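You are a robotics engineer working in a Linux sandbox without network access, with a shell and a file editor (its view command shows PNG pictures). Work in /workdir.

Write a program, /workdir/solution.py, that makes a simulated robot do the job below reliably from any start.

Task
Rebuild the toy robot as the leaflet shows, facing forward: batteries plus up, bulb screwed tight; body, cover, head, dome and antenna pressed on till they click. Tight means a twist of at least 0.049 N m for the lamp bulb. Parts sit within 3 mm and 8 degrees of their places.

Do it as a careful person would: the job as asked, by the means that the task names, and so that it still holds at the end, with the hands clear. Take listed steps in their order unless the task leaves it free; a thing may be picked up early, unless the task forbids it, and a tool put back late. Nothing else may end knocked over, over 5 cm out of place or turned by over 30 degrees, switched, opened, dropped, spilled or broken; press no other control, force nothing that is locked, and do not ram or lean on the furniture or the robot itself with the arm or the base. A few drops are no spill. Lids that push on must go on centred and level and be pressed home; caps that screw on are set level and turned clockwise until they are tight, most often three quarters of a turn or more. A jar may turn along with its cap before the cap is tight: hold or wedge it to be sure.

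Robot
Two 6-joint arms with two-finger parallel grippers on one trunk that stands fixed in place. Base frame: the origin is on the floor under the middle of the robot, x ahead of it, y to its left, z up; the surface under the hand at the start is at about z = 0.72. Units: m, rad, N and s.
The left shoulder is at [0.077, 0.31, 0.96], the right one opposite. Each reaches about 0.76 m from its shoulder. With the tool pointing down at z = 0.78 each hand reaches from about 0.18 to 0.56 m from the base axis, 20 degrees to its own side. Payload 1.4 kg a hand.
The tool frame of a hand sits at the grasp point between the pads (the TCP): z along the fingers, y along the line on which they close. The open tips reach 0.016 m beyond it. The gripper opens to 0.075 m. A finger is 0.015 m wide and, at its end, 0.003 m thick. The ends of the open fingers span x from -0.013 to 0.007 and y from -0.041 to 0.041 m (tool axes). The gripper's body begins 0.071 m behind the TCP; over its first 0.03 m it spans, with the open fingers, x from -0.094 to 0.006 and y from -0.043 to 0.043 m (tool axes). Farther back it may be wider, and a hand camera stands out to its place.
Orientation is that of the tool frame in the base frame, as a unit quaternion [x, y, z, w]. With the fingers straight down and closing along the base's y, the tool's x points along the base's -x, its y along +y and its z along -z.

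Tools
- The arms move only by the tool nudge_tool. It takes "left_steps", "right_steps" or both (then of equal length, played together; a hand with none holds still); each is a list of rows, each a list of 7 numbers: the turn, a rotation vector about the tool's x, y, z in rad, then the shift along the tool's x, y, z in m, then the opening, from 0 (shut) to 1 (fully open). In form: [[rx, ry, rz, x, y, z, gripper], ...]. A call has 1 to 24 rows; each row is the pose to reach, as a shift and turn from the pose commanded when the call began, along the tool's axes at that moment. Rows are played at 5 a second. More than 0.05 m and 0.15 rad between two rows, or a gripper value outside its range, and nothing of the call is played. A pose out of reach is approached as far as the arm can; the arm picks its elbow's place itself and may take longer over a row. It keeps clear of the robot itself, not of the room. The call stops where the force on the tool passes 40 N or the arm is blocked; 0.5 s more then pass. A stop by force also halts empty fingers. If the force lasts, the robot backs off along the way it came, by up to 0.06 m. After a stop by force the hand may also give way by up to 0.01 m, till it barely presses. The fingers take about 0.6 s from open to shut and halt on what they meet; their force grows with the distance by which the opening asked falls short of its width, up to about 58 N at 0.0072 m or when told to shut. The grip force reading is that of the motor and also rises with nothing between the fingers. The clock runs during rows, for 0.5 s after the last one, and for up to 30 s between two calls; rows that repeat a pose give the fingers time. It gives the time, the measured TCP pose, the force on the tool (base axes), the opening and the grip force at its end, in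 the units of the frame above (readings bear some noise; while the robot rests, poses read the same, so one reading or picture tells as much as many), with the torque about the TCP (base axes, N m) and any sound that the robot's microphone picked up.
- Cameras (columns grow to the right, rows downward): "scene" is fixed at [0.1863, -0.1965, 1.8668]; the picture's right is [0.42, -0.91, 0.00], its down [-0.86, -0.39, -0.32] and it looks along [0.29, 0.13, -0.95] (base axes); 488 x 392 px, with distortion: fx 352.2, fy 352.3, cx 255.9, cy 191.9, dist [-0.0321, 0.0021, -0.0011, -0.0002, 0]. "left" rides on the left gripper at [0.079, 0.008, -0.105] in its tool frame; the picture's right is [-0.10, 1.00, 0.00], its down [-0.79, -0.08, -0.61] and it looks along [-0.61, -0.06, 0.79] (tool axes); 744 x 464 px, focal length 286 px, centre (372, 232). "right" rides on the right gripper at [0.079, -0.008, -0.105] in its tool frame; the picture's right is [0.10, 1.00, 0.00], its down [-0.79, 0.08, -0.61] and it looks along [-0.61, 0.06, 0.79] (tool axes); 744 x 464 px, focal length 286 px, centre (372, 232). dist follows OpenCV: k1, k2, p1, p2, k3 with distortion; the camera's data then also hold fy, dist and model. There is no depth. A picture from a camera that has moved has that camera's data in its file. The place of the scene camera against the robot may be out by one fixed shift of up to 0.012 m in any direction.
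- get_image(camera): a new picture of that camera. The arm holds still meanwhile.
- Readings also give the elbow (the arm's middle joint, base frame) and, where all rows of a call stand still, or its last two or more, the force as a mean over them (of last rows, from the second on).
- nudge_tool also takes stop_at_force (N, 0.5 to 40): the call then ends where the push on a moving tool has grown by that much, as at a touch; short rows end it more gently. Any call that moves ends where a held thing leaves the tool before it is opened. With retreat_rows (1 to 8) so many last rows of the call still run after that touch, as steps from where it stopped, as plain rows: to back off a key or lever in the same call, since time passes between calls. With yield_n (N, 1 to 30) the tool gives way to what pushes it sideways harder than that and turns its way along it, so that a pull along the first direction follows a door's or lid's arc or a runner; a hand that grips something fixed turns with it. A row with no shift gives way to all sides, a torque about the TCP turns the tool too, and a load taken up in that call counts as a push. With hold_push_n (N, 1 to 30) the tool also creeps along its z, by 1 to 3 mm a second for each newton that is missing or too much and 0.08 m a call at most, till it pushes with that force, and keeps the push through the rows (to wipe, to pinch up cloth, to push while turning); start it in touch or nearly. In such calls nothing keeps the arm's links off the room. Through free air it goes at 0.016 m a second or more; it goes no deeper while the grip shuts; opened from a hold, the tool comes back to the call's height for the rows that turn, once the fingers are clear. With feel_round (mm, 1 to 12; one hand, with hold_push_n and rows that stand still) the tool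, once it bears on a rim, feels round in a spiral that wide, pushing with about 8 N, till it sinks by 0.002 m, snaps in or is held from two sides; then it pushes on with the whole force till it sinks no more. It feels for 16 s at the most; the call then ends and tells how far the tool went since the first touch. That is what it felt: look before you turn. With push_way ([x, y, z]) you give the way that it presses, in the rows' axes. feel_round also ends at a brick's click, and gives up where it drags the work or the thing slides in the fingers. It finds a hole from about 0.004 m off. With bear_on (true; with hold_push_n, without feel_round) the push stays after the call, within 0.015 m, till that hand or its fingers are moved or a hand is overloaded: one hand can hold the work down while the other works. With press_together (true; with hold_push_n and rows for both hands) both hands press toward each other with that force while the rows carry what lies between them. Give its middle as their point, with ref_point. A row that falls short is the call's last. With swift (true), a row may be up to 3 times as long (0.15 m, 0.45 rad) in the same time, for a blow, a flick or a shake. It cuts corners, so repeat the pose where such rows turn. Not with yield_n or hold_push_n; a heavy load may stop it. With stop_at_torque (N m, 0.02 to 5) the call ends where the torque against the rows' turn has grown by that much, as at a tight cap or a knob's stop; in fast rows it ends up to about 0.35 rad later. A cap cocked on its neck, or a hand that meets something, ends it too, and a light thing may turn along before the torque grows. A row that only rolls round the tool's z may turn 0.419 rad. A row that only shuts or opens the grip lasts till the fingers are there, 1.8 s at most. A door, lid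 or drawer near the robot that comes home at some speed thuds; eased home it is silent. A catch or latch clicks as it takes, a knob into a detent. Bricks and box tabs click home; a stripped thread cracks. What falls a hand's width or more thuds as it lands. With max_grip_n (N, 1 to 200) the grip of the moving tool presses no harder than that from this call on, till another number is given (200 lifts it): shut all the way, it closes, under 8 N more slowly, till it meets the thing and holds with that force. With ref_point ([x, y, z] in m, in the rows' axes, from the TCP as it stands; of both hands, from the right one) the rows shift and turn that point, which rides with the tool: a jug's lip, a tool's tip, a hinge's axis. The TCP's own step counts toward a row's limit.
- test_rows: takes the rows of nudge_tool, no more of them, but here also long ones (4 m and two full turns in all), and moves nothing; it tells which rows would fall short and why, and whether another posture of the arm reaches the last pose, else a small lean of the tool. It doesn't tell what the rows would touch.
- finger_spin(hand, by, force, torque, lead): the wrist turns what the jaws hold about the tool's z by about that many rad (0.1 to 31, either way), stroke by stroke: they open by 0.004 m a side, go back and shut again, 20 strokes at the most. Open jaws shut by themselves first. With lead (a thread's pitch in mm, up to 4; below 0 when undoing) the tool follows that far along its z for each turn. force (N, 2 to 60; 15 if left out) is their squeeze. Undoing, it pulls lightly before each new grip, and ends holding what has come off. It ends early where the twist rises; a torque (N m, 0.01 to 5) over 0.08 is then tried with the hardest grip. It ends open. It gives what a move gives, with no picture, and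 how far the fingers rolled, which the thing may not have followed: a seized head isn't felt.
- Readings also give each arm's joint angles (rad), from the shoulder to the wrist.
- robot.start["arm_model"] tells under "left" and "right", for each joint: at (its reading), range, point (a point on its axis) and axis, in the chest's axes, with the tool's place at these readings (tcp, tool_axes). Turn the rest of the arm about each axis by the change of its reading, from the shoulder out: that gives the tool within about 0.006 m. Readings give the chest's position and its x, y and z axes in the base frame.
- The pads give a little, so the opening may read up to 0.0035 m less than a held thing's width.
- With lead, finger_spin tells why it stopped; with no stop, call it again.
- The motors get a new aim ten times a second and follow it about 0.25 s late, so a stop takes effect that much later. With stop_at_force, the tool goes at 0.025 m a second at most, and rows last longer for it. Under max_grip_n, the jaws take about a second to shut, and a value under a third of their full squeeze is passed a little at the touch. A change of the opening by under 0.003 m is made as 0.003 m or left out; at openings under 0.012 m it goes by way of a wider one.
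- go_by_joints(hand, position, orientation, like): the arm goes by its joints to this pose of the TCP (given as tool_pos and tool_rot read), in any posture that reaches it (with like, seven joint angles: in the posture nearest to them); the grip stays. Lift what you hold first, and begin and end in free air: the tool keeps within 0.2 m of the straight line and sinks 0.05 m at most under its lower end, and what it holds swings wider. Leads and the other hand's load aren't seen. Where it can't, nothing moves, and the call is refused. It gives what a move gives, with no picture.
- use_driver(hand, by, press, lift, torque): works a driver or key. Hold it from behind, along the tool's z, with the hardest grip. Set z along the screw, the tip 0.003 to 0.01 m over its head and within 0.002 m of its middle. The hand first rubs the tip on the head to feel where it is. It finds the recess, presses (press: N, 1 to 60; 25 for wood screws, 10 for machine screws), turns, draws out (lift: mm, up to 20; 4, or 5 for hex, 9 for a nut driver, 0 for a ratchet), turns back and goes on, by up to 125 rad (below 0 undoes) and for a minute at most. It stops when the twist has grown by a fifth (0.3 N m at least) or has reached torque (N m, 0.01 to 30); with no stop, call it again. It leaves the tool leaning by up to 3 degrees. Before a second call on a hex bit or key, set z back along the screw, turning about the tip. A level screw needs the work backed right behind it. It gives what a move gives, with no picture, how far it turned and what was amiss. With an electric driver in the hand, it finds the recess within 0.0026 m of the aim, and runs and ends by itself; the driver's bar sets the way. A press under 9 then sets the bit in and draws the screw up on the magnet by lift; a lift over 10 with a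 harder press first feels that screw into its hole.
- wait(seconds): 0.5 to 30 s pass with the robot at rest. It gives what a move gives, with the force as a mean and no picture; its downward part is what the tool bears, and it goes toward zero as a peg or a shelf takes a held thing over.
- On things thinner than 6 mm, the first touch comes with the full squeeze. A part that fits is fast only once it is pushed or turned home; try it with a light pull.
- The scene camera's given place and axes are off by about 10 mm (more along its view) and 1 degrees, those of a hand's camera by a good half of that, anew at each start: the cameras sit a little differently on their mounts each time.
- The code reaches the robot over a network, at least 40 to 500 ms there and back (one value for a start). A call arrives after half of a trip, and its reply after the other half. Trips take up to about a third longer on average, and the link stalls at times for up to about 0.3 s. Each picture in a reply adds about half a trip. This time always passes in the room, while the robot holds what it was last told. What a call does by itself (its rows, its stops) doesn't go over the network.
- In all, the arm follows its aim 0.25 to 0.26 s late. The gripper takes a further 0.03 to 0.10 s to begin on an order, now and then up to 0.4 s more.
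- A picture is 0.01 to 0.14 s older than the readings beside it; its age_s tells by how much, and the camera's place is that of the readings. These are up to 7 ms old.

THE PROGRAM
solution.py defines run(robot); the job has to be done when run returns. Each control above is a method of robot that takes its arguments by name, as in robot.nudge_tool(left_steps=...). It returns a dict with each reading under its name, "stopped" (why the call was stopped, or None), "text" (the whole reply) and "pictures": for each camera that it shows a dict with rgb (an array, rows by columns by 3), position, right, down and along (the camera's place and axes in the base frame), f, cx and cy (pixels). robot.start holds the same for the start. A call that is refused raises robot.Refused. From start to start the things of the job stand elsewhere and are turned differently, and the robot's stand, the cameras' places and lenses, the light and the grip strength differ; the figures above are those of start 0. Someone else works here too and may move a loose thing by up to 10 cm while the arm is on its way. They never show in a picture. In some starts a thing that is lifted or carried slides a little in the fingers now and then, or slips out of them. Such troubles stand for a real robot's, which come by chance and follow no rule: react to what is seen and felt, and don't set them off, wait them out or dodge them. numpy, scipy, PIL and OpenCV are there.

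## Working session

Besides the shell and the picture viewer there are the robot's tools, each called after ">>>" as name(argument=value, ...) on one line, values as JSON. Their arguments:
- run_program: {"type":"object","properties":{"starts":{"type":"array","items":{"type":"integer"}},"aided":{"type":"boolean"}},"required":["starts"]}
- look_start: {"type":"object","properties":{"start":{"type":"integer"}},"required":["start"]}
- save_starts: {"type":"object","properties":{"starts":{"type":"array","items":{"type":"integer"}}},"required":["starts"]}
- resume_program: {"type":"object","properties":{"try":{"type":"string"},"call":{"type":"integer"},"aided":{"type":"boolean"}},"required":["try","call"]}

Start 0 reads:
t: 0.0
left_tool_pos: [0.344, 0.4989, 0.9479]
left_tool_rot: [-0.006, 1.0, 0.003, 0.003]
left_ft_force: [0.2, -0.1, 0.9]
left_wrist_torque: [0.03, -0.02, 0.0]
left_gripper_width: 0.075
left_finger_force: 0.1
left_joint angles: [-0.545, 0.431, 0.0, 1.426, 1.278, 1.573, -0.532]
left_elbow: [0.171, 0.3669, 1.2]
right_tool_pos: [0.2477, -0.4768, 1.009]
right_tool_rot: [0.004, 1.0, -0.003, 0.0]
right_ft_force: [-0.1, -0.2, 0.3]
right_wrist_torque: [0.0, -0.01, 0.01]
right_gripper_width: 0.075
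right_finger_force: 0.0
right_joint angles: [-0.651, 0.077, 0.0, 1.632, 1.431, 1.574, -0.642]
right_elbow: [0.0921, -0.324, 1.2229]
chest position: [0.0, -0.0, 0.9599]
chest axes: [[1.0, 0.0, 0.0], [0.0, 1.0, 0.0], [0.0, 0.0, 1.0]]
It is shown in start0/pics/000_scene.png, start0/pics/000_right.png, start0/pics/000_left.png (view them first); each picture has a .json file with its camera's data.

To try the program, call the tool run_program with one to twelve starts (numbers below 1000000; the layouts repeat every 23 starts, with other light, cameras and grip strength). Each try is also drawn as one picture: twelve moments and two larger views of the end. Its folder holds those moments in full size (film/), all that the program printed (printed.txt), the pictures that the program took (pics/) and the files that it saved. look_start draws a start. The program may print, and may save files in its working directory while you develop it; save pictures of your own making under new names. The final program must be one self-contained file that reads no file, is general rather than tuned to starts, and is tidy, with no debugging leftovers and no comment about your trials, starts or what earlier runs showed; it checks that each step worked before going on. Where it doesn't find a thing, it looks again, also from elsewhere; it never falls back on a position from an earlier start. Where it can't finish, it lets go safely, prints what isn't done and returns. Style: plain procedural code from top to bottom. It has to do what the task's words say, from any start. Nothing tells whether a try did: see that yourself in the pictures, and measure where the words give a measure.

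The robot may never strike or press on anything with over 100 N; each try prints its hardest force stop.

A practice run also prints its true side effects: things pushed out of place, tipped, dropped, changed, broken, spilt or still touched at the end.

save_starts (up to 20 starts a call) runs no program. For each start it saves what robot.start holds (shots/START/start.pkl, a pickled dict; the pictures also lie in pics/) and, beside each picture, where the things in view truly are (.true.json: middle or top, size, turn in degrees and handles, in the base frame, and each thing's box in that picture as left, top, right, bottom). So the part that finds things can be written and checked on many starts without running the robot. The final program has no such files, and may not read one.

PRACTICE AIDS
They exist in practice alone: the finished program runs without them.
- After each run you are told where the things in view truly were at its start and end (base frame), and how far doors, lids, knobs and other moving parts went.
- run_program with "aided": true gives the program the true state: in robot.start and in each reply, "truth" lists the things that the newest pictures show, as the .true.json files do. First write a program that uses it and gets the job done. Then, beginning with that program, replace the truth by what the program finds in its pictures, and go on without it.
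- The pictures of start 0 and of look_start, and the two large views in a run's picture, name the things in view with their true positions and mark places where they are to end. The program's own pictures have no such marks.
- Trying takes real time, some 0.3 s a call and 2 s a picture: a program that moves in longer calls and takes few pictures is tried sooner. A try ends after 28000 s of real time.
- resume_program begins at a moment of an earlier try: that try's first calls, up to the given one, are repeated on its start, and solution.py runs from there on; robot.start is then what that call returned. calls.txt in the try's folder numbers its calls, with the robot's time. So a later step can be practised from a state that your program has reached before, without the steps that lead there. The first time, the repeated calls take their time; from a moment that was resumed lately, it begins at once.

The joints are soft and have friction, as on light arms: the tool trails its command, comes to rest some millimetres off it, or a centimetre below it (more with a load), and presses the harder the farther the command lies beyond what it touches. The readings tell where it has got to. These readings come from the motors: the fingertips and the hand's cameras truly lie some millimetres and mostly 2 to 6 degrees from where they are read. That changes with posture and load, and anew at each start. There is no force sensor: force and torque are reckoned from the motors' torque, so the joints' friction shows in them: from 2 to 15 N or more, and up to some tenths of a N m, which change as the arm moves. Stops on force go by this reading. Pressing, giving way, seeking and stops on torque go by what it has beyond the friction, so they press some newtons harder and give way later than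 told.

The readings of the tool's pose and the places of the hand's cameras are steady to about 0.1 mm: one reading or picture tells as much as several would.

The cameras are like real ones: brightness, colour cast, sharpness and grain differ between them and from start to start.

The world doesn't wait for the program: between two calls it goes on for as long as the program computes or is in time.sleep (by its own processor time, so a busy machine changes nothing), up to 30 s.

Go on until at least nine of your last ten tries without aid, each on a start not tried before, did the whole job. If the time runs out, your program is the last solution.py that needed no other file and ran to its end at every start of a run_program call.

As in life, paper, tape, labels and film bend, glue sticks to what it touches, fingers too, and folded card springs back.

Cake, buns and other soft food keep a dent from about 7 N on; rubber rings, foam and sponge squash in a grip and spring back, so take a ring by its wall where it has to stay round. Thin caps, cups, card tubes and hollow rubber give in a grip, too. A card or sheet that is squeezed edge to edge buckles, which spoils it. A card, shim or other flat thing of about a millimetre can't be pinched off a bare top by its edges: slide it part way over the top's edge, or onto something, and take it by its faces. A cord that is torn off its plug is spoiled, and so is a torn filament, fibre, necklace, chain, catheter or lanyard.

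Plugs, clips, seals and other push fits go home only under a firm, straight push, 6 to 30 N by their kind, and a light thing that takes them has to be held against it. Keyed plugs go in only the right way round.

```bash
cd /workdir; ls -laR . | head -50; cat start0/pics/*.json; nproc; free -g; python3 -c "import cv2, scipy, numpy; print(cv2.__version__, scipy.__version__, numpy.__version__)"; pip list 2>/dev/null
```

```text
.:
total 16
drwxr-xr-x  4 agent agent 4096 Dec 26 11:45 .
drwxr-xr-x 22 root  root  4096 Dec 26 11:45 ..
drwxr-xr-x  2 agent agent 4096 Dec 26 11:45 pics
drwxr-xr-x  3 agent agent 4096 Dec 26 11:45 start0

./pics:
total 8
drwxr-xr-x 2 agent agent 4096 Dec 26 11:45 .
drwxr-xr-x 4 agent agent 4096 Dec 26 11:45 ..

./start0:
total 12
drwxr-xr-x 3 agent agent 4096 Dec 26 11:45 .
drwxr-xr-x 4 agent agent 4096 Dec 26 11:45 ..
drwxr-xr-x 2 agent agent 4096 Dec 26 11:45 pics

./start0/pics:
total 1132
drwxr-xr-x 2 agent agent   4096 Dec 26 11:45 .
drwxr-xr-x 3 agent agent   4096 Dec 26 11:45 ..
-rw-r--r-- 1 agent agent    196 Jan  1  1970 000_left.json
-rw-r--r-- 1 agent agent 359036 Jan  1  1970 000_left.png
-rw-r--r-- 1 agent agent    199 Jan  1  1970 000_right.json
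-rw-r--r-- 1 agent agent 454627 Jan  1  1970 000_right.png
-rw-r--r-- 1 agent agent    279 Jan  1  1970 000_scene.json
-rw-r--r-- 1 agent agent 322781 Jan  1  1970 000_scene.png
{"position": [0.2647, 0.5059, 1.0526], "right": [0.087, 0.9962, 0.0046], "down": [0.7847, -0.0713, 0.6159], "along": [0.6138, -0.05, -0.7879], "f": 286.3, "cx": 372.0, "cy": 232.0, "age_s": 0.045}{"position": [0.1692, -0.4838, 1.1147], "right": [-0.0884, 0.9961, -0.0059], "down": [0.7878, 0.0735, 0.6115], "along": [0.6096, 0.0494, -0.7912], "f": 286.3, "cx": 372.0, "cy": 232.0, "age_s": 0.04}{"position": [0.1863, -0.1965, 1.8668], "right": [0.4158, -0.9095, 0.0], "down": [-0.8615, -0.3938, -0.3205], "along": [0.2915, 0.1333, -0.9472], "f": 352.2, "cx": 255.9, "cy": 191.9, "fy": 352.3, "dist": [-0.0321, 0.0021, -0.0011, -0.0002, 0], "model": "radial", "age_s": 0.048}2
               total        used        free      shared  buff/cache   available
Mem:               3           0           3           0           0           3
Swap:              0           0           0
4.12.0 1.16.1 2.3.5
```

View /workdir/start0/pics/000_scene.png

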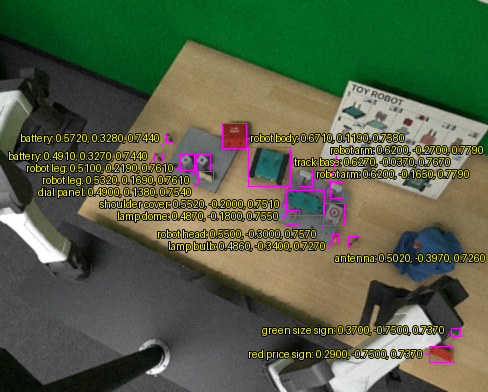

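View /workdir/start0/pics/000_right.png

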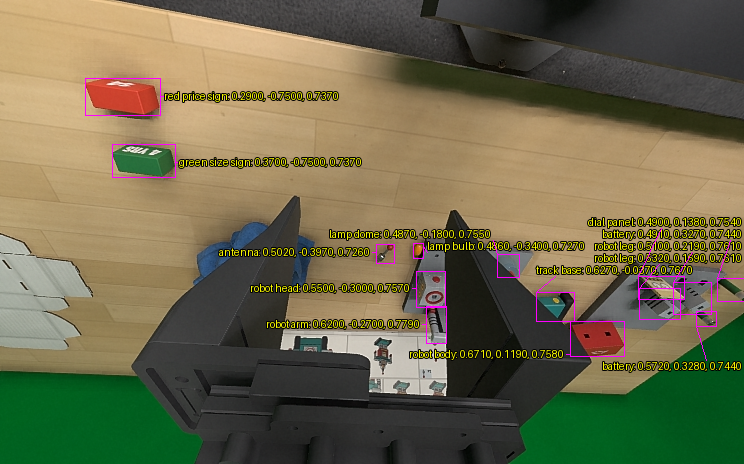

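View /workdir/start0/pics/000_left.png

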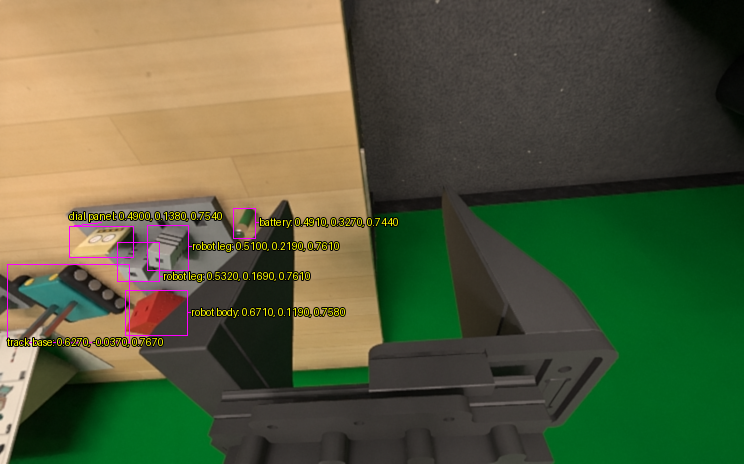

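>>> save_starts(starts=[0,1,2,3,4,5,6,7,8,9,10,11,12,13,14,15,16,17,18,19])

```text
shots/0: start.pkl, pics/000_scene.true.json, pics/000_right.true.json, pics/000_left.true.json
shots/1: start.pkl, pics/000_scene.true.json, pics/000_right.true.json, pics/000_left.true.json
shots/2: start.pkl, pics/000_scene.true.json, pics/000_right.true.json, pics/000_left.true.json
shots/3: start.pkl, pics/000_scene.true.json, pics/000_right.true.json, pics/000_left.true.json
shots/4: start.pkl, pics/000_scene.true.json, pics/000_right.true.json, pics/000_left.true.json
shots/5: start.pkl, pics/000_scene.true.json, pics/000_right.true.json, pics/000_left.true.json
shots/6: start.pkl, pics/000_scene.true.json, pics/000_right.true.json, pics/000_left.true.json
shots/7: start.pkl, pics/000_scene.true.json, pics/000_right.true.json, pics/000_left.true.json
shots/8: start.pkl, pics/000_scene.true.json, pics/000_right.true.json, pics/000_left.true.json
shots/9: start.pkl, pics/000_scene.true.json, pics/000_right.true.json, pics/000_left.true.json
shots/10: start.pkl, pics/000_scene.true.json, pics/000_right.true.json, pics/000_left.true.json
shots/11: start.pkl, pics/000_scene.true.json, pics/000_right.true.json, pics/000_left.true.json
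shots/12: start.pkl, pics/000_scene.true.json, pics/000_right.true.json, pics/000_left.true.json
shots/13: start.pkl, pics/000_scene.true.json, pics/000_right.true.json, pics/000_left.true.json
shots/14: start.pkl, pics/000_scene.true.json, pics/000_right.true.json, pics/000_left.true.json
shots/15: start.pkl, pics/000_scene.true.json, pics/000_right.true.json, pics/000_left.true.json
shots/16: start.pkl, pics/000_scene.true.json, pics/000_right.true.json, pics/000_left.true.json
shots/17: start.pkl, pics/000_scene.true.json, pics/000_right.true.json, pics/000_left.true.json
shots/18: start.pkl, pics/000_scene.true.json, pics/000_right.true.json, pics/000_left.true.json
shots/19: start.pkl, pics/000_scene.true.json, pics/000_right.true.json, pics/000_left.true.json
```

```bash
cd /workdir; ls -R shots/0; cat shots/0/pics/000_scene.true.json; python3 -c "
import pickle
d=pickle.load(open('shots/0/start.pkl','rb'))
for k,v in d.items():
    if k=='pictures':
        for c,p in v.items(): print(c,{a:(b if a!='rgb' else b.shape) for a,b in p.items()})
    else: print(k,':',v)
"
```

```text
shots/0:
pics
start.pkl

shots/0/pics:
000_left.json
000_left.png
000_left.true.json
000_right.json
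000_right.png
000_right.true.json
000_scene.json
000_scene.png
000_scene.true.json
{"time_s": 0.0, "things": [{"name": "track base", "centre": [0.627, -0.037, 0.767], "size": [0.12, 0.116, 0.094], "yaw": -81.0, "tilt": 0, "foot_top_z": [0.72, 0.814], "box": [248, 147, 290, 186]}, {"name": "robot leg", "centre": [0.532, 0.169, 0.761], "size": [0.026, 0.03, 0.05], "yaw": -13.0, "tilt": 0, "foot_top_z": [0.736, 0.786], "box": [196, 154, 210, 171]}, {"name": "robot leg", "centre": [0.51, 0.219, 0.761], "size": [0.026, 0.03, 0.05], "yaw": 64.0, "tilt": 0, "foot_top_z": [0.736, 0.786], "box": [180, 154, 194, 170]}, {"name": "battery", "centre": [0.491, 0.327, 0.744], "size": [0.014, 0.014, 0.049], "yaw": -100.0, "tilt": 0, "foot_top_z": [0.72, 0.769], "box": [154, 153, 162, 161]}, {"name": "battery", "centre": [0.572, 0.328, 0.744], "size": [0.014, 0.014, 0.049], "yaw": -39.0, "tilt": 0, "foot_top_z": [0.72, 0.769], "box": [166, 133, 173, 142]}, {"name": "dial panel", "centre": [0.49, 0.138, 0.754], "size": [0.05, 0.004, 0.061], "yaw": -90.0, "tilt": 0, "foot_top_z": [0.724, 0.785], "box": [198, 171, 213, 183]}, {"name": "robot arm", "centre": [0.62, -0.165, 0.779], "size": [0.04, 0.026, 0.076], "yaw": -90.0, "tilt": 2, "foot_top_z": [0.74, 0.818], "box": [299, 169, 312, 186]}, {"name": "robot arm", "centre": [0.62, -0.27, 0.779], "size": [0.04, 0.026, 0.076], "yaw": -90.0, "tilt": 2, "foot_top_z": [0.74, 0.818], "box": [330, 182, 343, 198]}, {"name": "robot body", "centre": [0.671, 0.119, 0.758], "size": [0.078, 0.053, 0.075], "yaw": 119.0, "tilt": 103, "foot_top_z": [0.719, 0.797], "box": [222, 123, 246, 148]}, {"name": "shoulder cover", "centre": [0.552, -0.2, 0.751], "size": [0.126, 0.053, 0.03], "yaw": -90.0, "tilt": 0, "foot_top_z": [0.736, 0.766], "box": [286, 190, 324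, 215]}, {"name": "robot head", "centre": [0.55, -0.3, 0.757], "size": [0.056, 0.044, 0.043], "yaw": 0.0, "tilt": 0, "foot_top_z": [0.736, 0.779], "box": [323, 203, 344, 225]}, {"name": "lamp bulb", "centre": [0.486, -0.34, 0.727], "size": [0.015, 0.015, 0.029], "yaw": -1.0, "tilt": 90, "foot_top_z": [0.72, 0.735], "box": [332, 234, 338, 243]}, {"name": "lamp dome", "centre": [0.487, -0.18, 0.755], "size": [0.04, 0.04, 0.039], "yaw": -90.0, "tilt": 0, "foot_top_z": [0.736, 0.775], "box": [285, 210, 299, 224]}, {"name": "antenna", "centre": [0.502, -0.397, 0.726], "size": [0.012, 0.012, 0.048], "yaw": -25.0, "tilt": 90, "foot_top_z": [0.72, 0.732], "box": [348, 236, 359, 247]}, {"name": "red price sign", "centre": [0.29, -0.75, 0.737], "size": [0.054, 0.026, 0.034], "yaw": -90.0, "tilt": 0, "foot_top_z": [0.72, 0.754], "box": [429, 346, 453, 362]}, {"name": "green size sign", "centre": [0.37, -0.75, 0.737], "size": [0.054, 0.026, 0.034], "yaw": -90.0, "tilt": 0, "foot_top_z": [0.72, 0.754], "box": [451, 328, 460, 336]}]}stopped : None
text : t: 0.0
left_tool_pos: [0.344, 0.4989, 0.9479]
left_tool_rot: [-0.006, 1.0, 0.003, 0.003]
left_ft_force: [0.2, -0.1, 0.9]
left_wrist_torque: [0.03, -0.02, 0.0]
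left_gripper_width: 0.075
left_finger_force: 0.1
left_joint angles: [-0.545, 0.431, 0.0, 1.426, 1.278, 1.573, -0.532]
left_elbow: [0.171, 0.3669, 1.2]
right_tool_pos: [0.2477, -0.4768, 1.009]
right_tool_rot: [0.004, 1.0, -0.003, 0.0]
right_ft_force: [-0.1, -0.2, 0.3]
right_wrist_torque: [0.0, -0.01, 0.01]
right_gripper_width: 0.075
right_finger_force: 0.0
right_joint angles: [-0.651, 0.077, 0.0, 1.632, 1.431, 1.574, -0.642]
right_elbow: [0.0921, -0.324, 1.2229]
chest position: [0.0, -0.0, 0.9599]
chest axes: [[1.0, 0.0, 0.0], [0.0, 1.0, 0.0], [0.0, 0.0, 1.0]]
t : 0.0
left_tool_pos : [0.344, 0.4989, 0.9479]
left_tool_rot : [-0.006, 1.0, 0.003, 0.003]
left_ft_force : [0.2, -0.1, 0.9]
left_wrist_torque : [0.03, -0.02, 0.0]
left_gripper_width : 0.075
left_finger_force : 0.1
left_joint angles : [-0.545, 0.431, 0.0, 1.426, 1.278, 1.573, -0.532]
left_elbow : [0.171, 0.3669, 1.2]
right_tool_pos : [0.2477, -0.4768, 1.009]
right_tool_rot : [0.004, 1.0, -0.003, 0.0]
right_ft_force : [-0.1, -0.2, 0.3]
right_wrist_torque : [0.0, -0.01, 0.01]
right_gripper_width : 0.075
right_finger_force : 0.0
right_joint angles : [-0.651, 0.077, 0.0, 1.632, 1.431, 1.574, -0.642]
right_elbow : [0.0921, -0.324, 1.2229]
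chest position : [0.0, -0.0, 0.9599]
chest axes : [[1.0, 0.0, 0.0], [0.0, 1.0, 0.0], [0.0, 0.0, 1.0]]
scene {'position': array([ 0.1863, -0.1965,  1.8668]), 'right': array([ 0.4158, -0.9095,  0.    ]), 'down': array([-0.8615, -0.3938, -0.3205]), 'along': array([ 0.2915,  0.1333, -0.9472]), 'f': 352.2, 'cx': 255.9, 'cy': 191.9, 'fy': 352.3, 'dist': array([-0.0321,  0.0021, -0.0011, -0.0002,  0.    ]), 'model': 'radial', 'age_s': 0.048, 'rgb': (392, 488, 3)}
right {'position': array([ 0.1692, -0.4838,  1.1147]), 'right': array([-0.0884,  0.9961, -0.0059]), 'down': array([0.7878, 0.0735, 0.6115]), 'along': array([ 0.6096,  0.0494, -0.7912]), 'f': 286.3, 'cx': 372.0, 'cy': 232.0, 'age_s': 0.04, 'rgb': (464, 744, 3)}
left {'position': array([0.2647, 0.5059, 1.0526]), 'right': array([0.087 , 0.9962, 0.0046]), 'down': array([ 0.7847, -0.0713,  0.6159]), 'along': array([ 0.6138, -0.05  , -0.7879]), 'f': 286.3, 'cx': 372.0, 'cy': 232.0, 'age_s': 0.045, 'rgb': (464, 744, 3)}
arm_model : {'left': {'at': [-0.54472, 0.43075, 0.0, 1.42611, 1.27758, 1.57324, -0.53302], 'range': [[-2.58309, 3.01942], [-1.53589, 2.05949], [0.0, 0.0], [0.03491, 3.05433], [-1.53589, 1.53589], [0.03491, 3.10669], [-2.05949, 2.05949]], 'point': [[0.06, 0.3, -0.0409], [0.0771, 0.3103, 0.0], [0.0771, 0.3103, 0.0], [0.1714, 0.3675, 0.2399], [0.3869, 0.498, 0.2283], [0.4211, 0.5188, 0.1546], [0.3875, 0.4985, 0.119]], 'axis': [[0.0, 0.0, -1.0], [-0.5182, 0.8553, 0.0], [0.0, 0.0, 0.0], [-0.5182, 0.8553, 0.0], [-0.5182, 0.8553, 0.0], [0.8552, 0.5182, 0.0072], [-0.0049, -0.0058, 1.0]], 'slides': [False, False, False, False, False, False, False], 'tcp': [0.3441, 0.4988, -0.0122], 'tool_axes': [[-0.9999, -0.0117, -0.005], [-0.0117, 0.9999, 0.0057], [0.0049, 0.0058, -1.0]]}, 'right': {'at': [-0.65083, 0.07627, 0.0, 1.63118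, 1.43134, 1.57481, -0.64263], 'range': [[-2.58309, 3.01942], [-1.53589, 2.05949], [0.0, 0.0], [0.03491, 3.05433], [-1.53589, 1.53589], [0.03491, 3.10669], [-2.05949, 2.05949]], 'point': [[0.06, -0.3, -0.0409], [0.0759, -0.3121, 0.0], [0.0759, -0.3121, 0.0], [0.0919, -0.3243, 0.2632], [0.2916, -0.4763, 0.2893], [0.3231, -0.5004, 0.2154], [0.2917, -0.4766, 0.18]], 'axis': [[0.0, 0.0, 1.0], [0.6058, 0.7956, 0.0], [0.0, 0.0, 0.0], [0.6058, 0.7956, 0.0], [0.6058, 0.7956, 0.0], [-0.7956, 0.6058, -0.0026], [-0.0003, -0.0048, -1.0]], 'slides': [False, False, False, False, False, False, False], 'tcp': [0.2476, -0.4769, 0.049], 'tool_axes': [[-1.0, 0.0081, 0.0003], [0.0081, 1.0, -0.0048], [-0.0003, -0.0048, -1.0]]}}
```

>>> save_starts(starts=[20,21,22])

```text
shots/20: start.pkl, pics/000_scene.true.json, pics/000_right.true.json, pics/000_left.true.json
shots/21: start.pkl, pics/000_scene.true.json, pics/000_right.true.json, pics/000_left.true.json
shots/22: start.pkl, pics/000_scene.true.json, pics/000_right.true.json, pics/000_left.true.json
```

```bash
cd /workdir; mkdir -p tmp; python3 -c "
import json
from PIL import Image
ims=[]
for s in range(23):
    d=json.load(open(f'shots/{s}/pics/000_scene.true.json'))
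    print('--',s)
    for t in d['things']:
        print('   ',t['name'],t['centre'],t['yaw'],t['tilt'],t['size'] if s<2 else '', {k:v for k,v in t.items() if k not in ('name','centre','yaw','tilt','size','foot_top_z','box')} or '')
" > tmp/all.txt; head -90 tmp/all.txt; python3 -c "
from PIL import Image
W=Image.new('RGB',(488*4,392*3))
for s in range(12):
    W.paste(Image.open(f'shots/{s}/pics/000_scene.png'),((s%4)*488,(s//4)*392))
W.save('tmp/m.png')
im=Image.open('shots/0/pics/000_scene.png').crop((140,60,488,300)).resize((348*5,240*5),Image.BICUBIC).save('tmp/a.png')
"
```

```text
-- 0
    track base [0.627, -0.037, 0.767] -81.0 0 [0.12, 0.116, 0.094] 
    robot leg [0.532, 0.169, 0.761] -13.0 0 [0.026, 0.03, 0.05] 
    robot leg [0.51, 0.219, 0.761] 64.0 0 [0.026, 0.03, 0.05] 
    battery [0.491, 0.327, 0.744] -100.0 0 [0.014, 0.014, 0.049] 
    battery [0.572, 0.328, 0.744] -39.0 0 [0.014, 0.014, 0.049] 
    dial panel [0.49, 0.138, 0.754] -90.0 0 [0.05, 0.004, 0.061] 
    robot arm [0.62, -0.165, 0.779] -90.0 2 [0.04, 0.026, 0.076] 
    robot arm [0.62, -0.27, 0.779] -90.0 2 [0.04, 0.026, 0.076] 
    robot body [0.671, 0.119, 0.758] 119.0 103 [0.078, 0.053, 0.075] 
    shoulder cover [0.552, -0.2, 0.751] -90.0 0 [0.126, 0.053, 0.03] 
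    robot head [0.55, -0.3, 0.757] 0.0 0 [0.056, 0.044, 0.043] 
    lamp bulb [0.486, -0.34, 0.727] -1.0 90 [0.015, 0.015, 0.029] 
    lamp dome [0.487, -0.18, 0.755] -90.0 0 [0.04, 0.04, 0.039] 
    antenna [0.502, -0.397, 0.726] -25.0 90 [0.012, 0.012, 0.048] 
    red price sign [0.29, -0.75, 0.737] -90.0 0 [0.054, 0.026, 0.034] 
    green size sign [0.37, -0.75, 0.737] -90.0 0 [0.054, 0.026, 0.034] 
-- 1
    track base [0.556, -0.174, 0.767] -77.0 0 [0.12, 0.116, 0.094] 
    robot leg [0.662, 0.185, 0.733] 2.0 90 [0.026, 0.03, 0.05] 
    robot leg [0.536, 0.103, 0.761] 175.0 0 [0.026, 0.03, 0.05] 
    battery [0.49, 0.11, 0.748] -90.0 0 [0.014, 0.014, 0.049] 
    battery [0.513, 0.17, 0.744] 71.0 0 [0.014, 0.014, 0.049] 
    dial panel [0.49, -0.012, 0.754] -90.0 0 [0.05, 0.004, 0.061] 
    robot arm [0.62, -0.315, 0.779] -90.0 2 [0.04, 0.026, 0.076] 
    robot arm [0.62, -0.42, 0.779] -90.0 2 [0.04, 0.026, 0.076] 
    robot body [0.586, -0.025, 0.762] -103.0 90 [0.078, 0.053, 0.075] 
    shoulder cover [0.552, -0.35, 0.751] -90.0 0 [0.126, 0.053, 0.03] 
    robot head [0.691, -0.497, 0.742] -92.0 90 [0.056, 0.044, 0.043] 
    lamp bulb [0.514, -0.55, 0.727] 37.0 90 [0.015, 0.015, 0.029] 
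    lamp dome [0.368, -0.298, 0.739] 109.0 137 [0.04, 0.04, 0.039] 
    antenna [0.454, -0.474, 0.726] -180.0 90 [0.012, 0.012, 0.048] 
    foam block [0.555, -0.38, 0.762] -90.0 0 [0.2, 0.19, 0.085] 
-- 2
    track base [0.535, -0.078, 0.767] 58.0 0  
    robot leg [0.552, 0.124, 0.761] -117.0 0  
    robot leg [0.547, 0.262, 0.745] -66.0 0  
    battery [0.49, 0.21, 0.748] -90.0 0  
    battery [0.49, 0.16, 0.748] -90.0 0  
    dial panel [0.49, 0.088, 0.754] -90.0 0  
    robot arm [0.62, -0.215, 0.779] -90.0 2  
    robot arm [0.62, -0.32, 0.779] -90.0 2  
    robot body [0.605, 0.045, 0.762] 175.0 90  
    shoulder cover [0.552, -0.25, 0.751] -90.0 0  
    robot head [0.557, -0.398, 0.752] 96.0 33  
    lamp bulb [0.487, -0.44, 0.727] -143.0 90  
    lamp dome [0.481, -0.2, 0.755] -80.0 0  
    antenna [0.466, -0.399, 0.726] 19.0 90  
    foam block [0.555, -0.28, 0.762] -90.0 0  
-- 3
    track base [0.625, -0.073, 0.767] 99.0 0  
    robot leg [0.598, 0.309, 0.745] 58.0 0  
    robot leg [0.49, 0.214, 0.761] 83.0 0  
    battery [0.527, 0.232, 0.744] -172.0 0  
    battery [0.487, 0.142, 0.748] -91.0 0  
    dial panel [0.486, 0.07, 0.754] -91.0 0  
    robot arm [0.62, -0.215, 0.779] -90.0 2  
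    robot arm [0.62, -0.32, 0.779] -90.0 2  
    robot body [0.625, 0.062, 0.762] 173.0 90  
    shoulder cover [0.552, -0.25, 0.751] -90.0 0  
    robot head [0.578, -0.417, 0.741] -132.0 0  
    lamp bulb [0.466, -0.406, 0.727] 38.0 90  
    lamp dome [0.38, -0.178, 0.739] -8.0 137  
    antenna [0.46, -0.443, 0.726] -139.0 90  
    foam block [0.555, -0.28, 0.762] -90.0 0  
-- 4
    track base [0.639, -0.194, 0.767] 95.0 0  
    robot leg [0.648, 0.198, 0.745] -58.0 0  
    robot leg [0.486, 0.096, 0.761] -121.0 0  
    battery [0.543, 0.172, 0.744] 136.0 0  
    battery [0.493, 0.149, 0.744] 45.0 0  
    dial panel [0.472, -0.019, 0.754] -94.0 0  
    robot arm [0.62, -0.315, 0.779] -90.0 2  
    robot arm [0.62, -0.42, 0.779] -90.0 2  
    robot body [0.624, -0.022, 0.762] 70.0 90  
    shoulder cover [0.552, -0.35, 0.751] -90.0 0  
    robot head [0.537, -0.532, 0.741] -92.0 0  
    lamp bulb [0.484, -0.528, 0.727] 120.0 90  
    lamp dome [0.487, -0.33, 0.755] -90.0 0  
    antenna [0.447, -0.405, 0.726] 77.0 90  
    foam block [0.555, -0.38, 0.762] -90.0 0  
-- 5
    track base [0.591, -0.085, 0.767] -83.0 0  
    robot leg [0.477, 0.3, 0.745] 31.0 0  
    robot leg [0.571, 0.273, 0.745] 18.0 0  
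    battery [0.491, 0.246, 0.744] 167.0 0  
    battery [0.492, 0.156, 0.748] -90.0 0  
    dial panel [0.492, 0.084, 0.754] -90.0 0  
    robot arm [0.62, -0.215, 0.779] -90.0 2  
    robot arm [0.62, -0.32, 0.779] -90.0 2  
```

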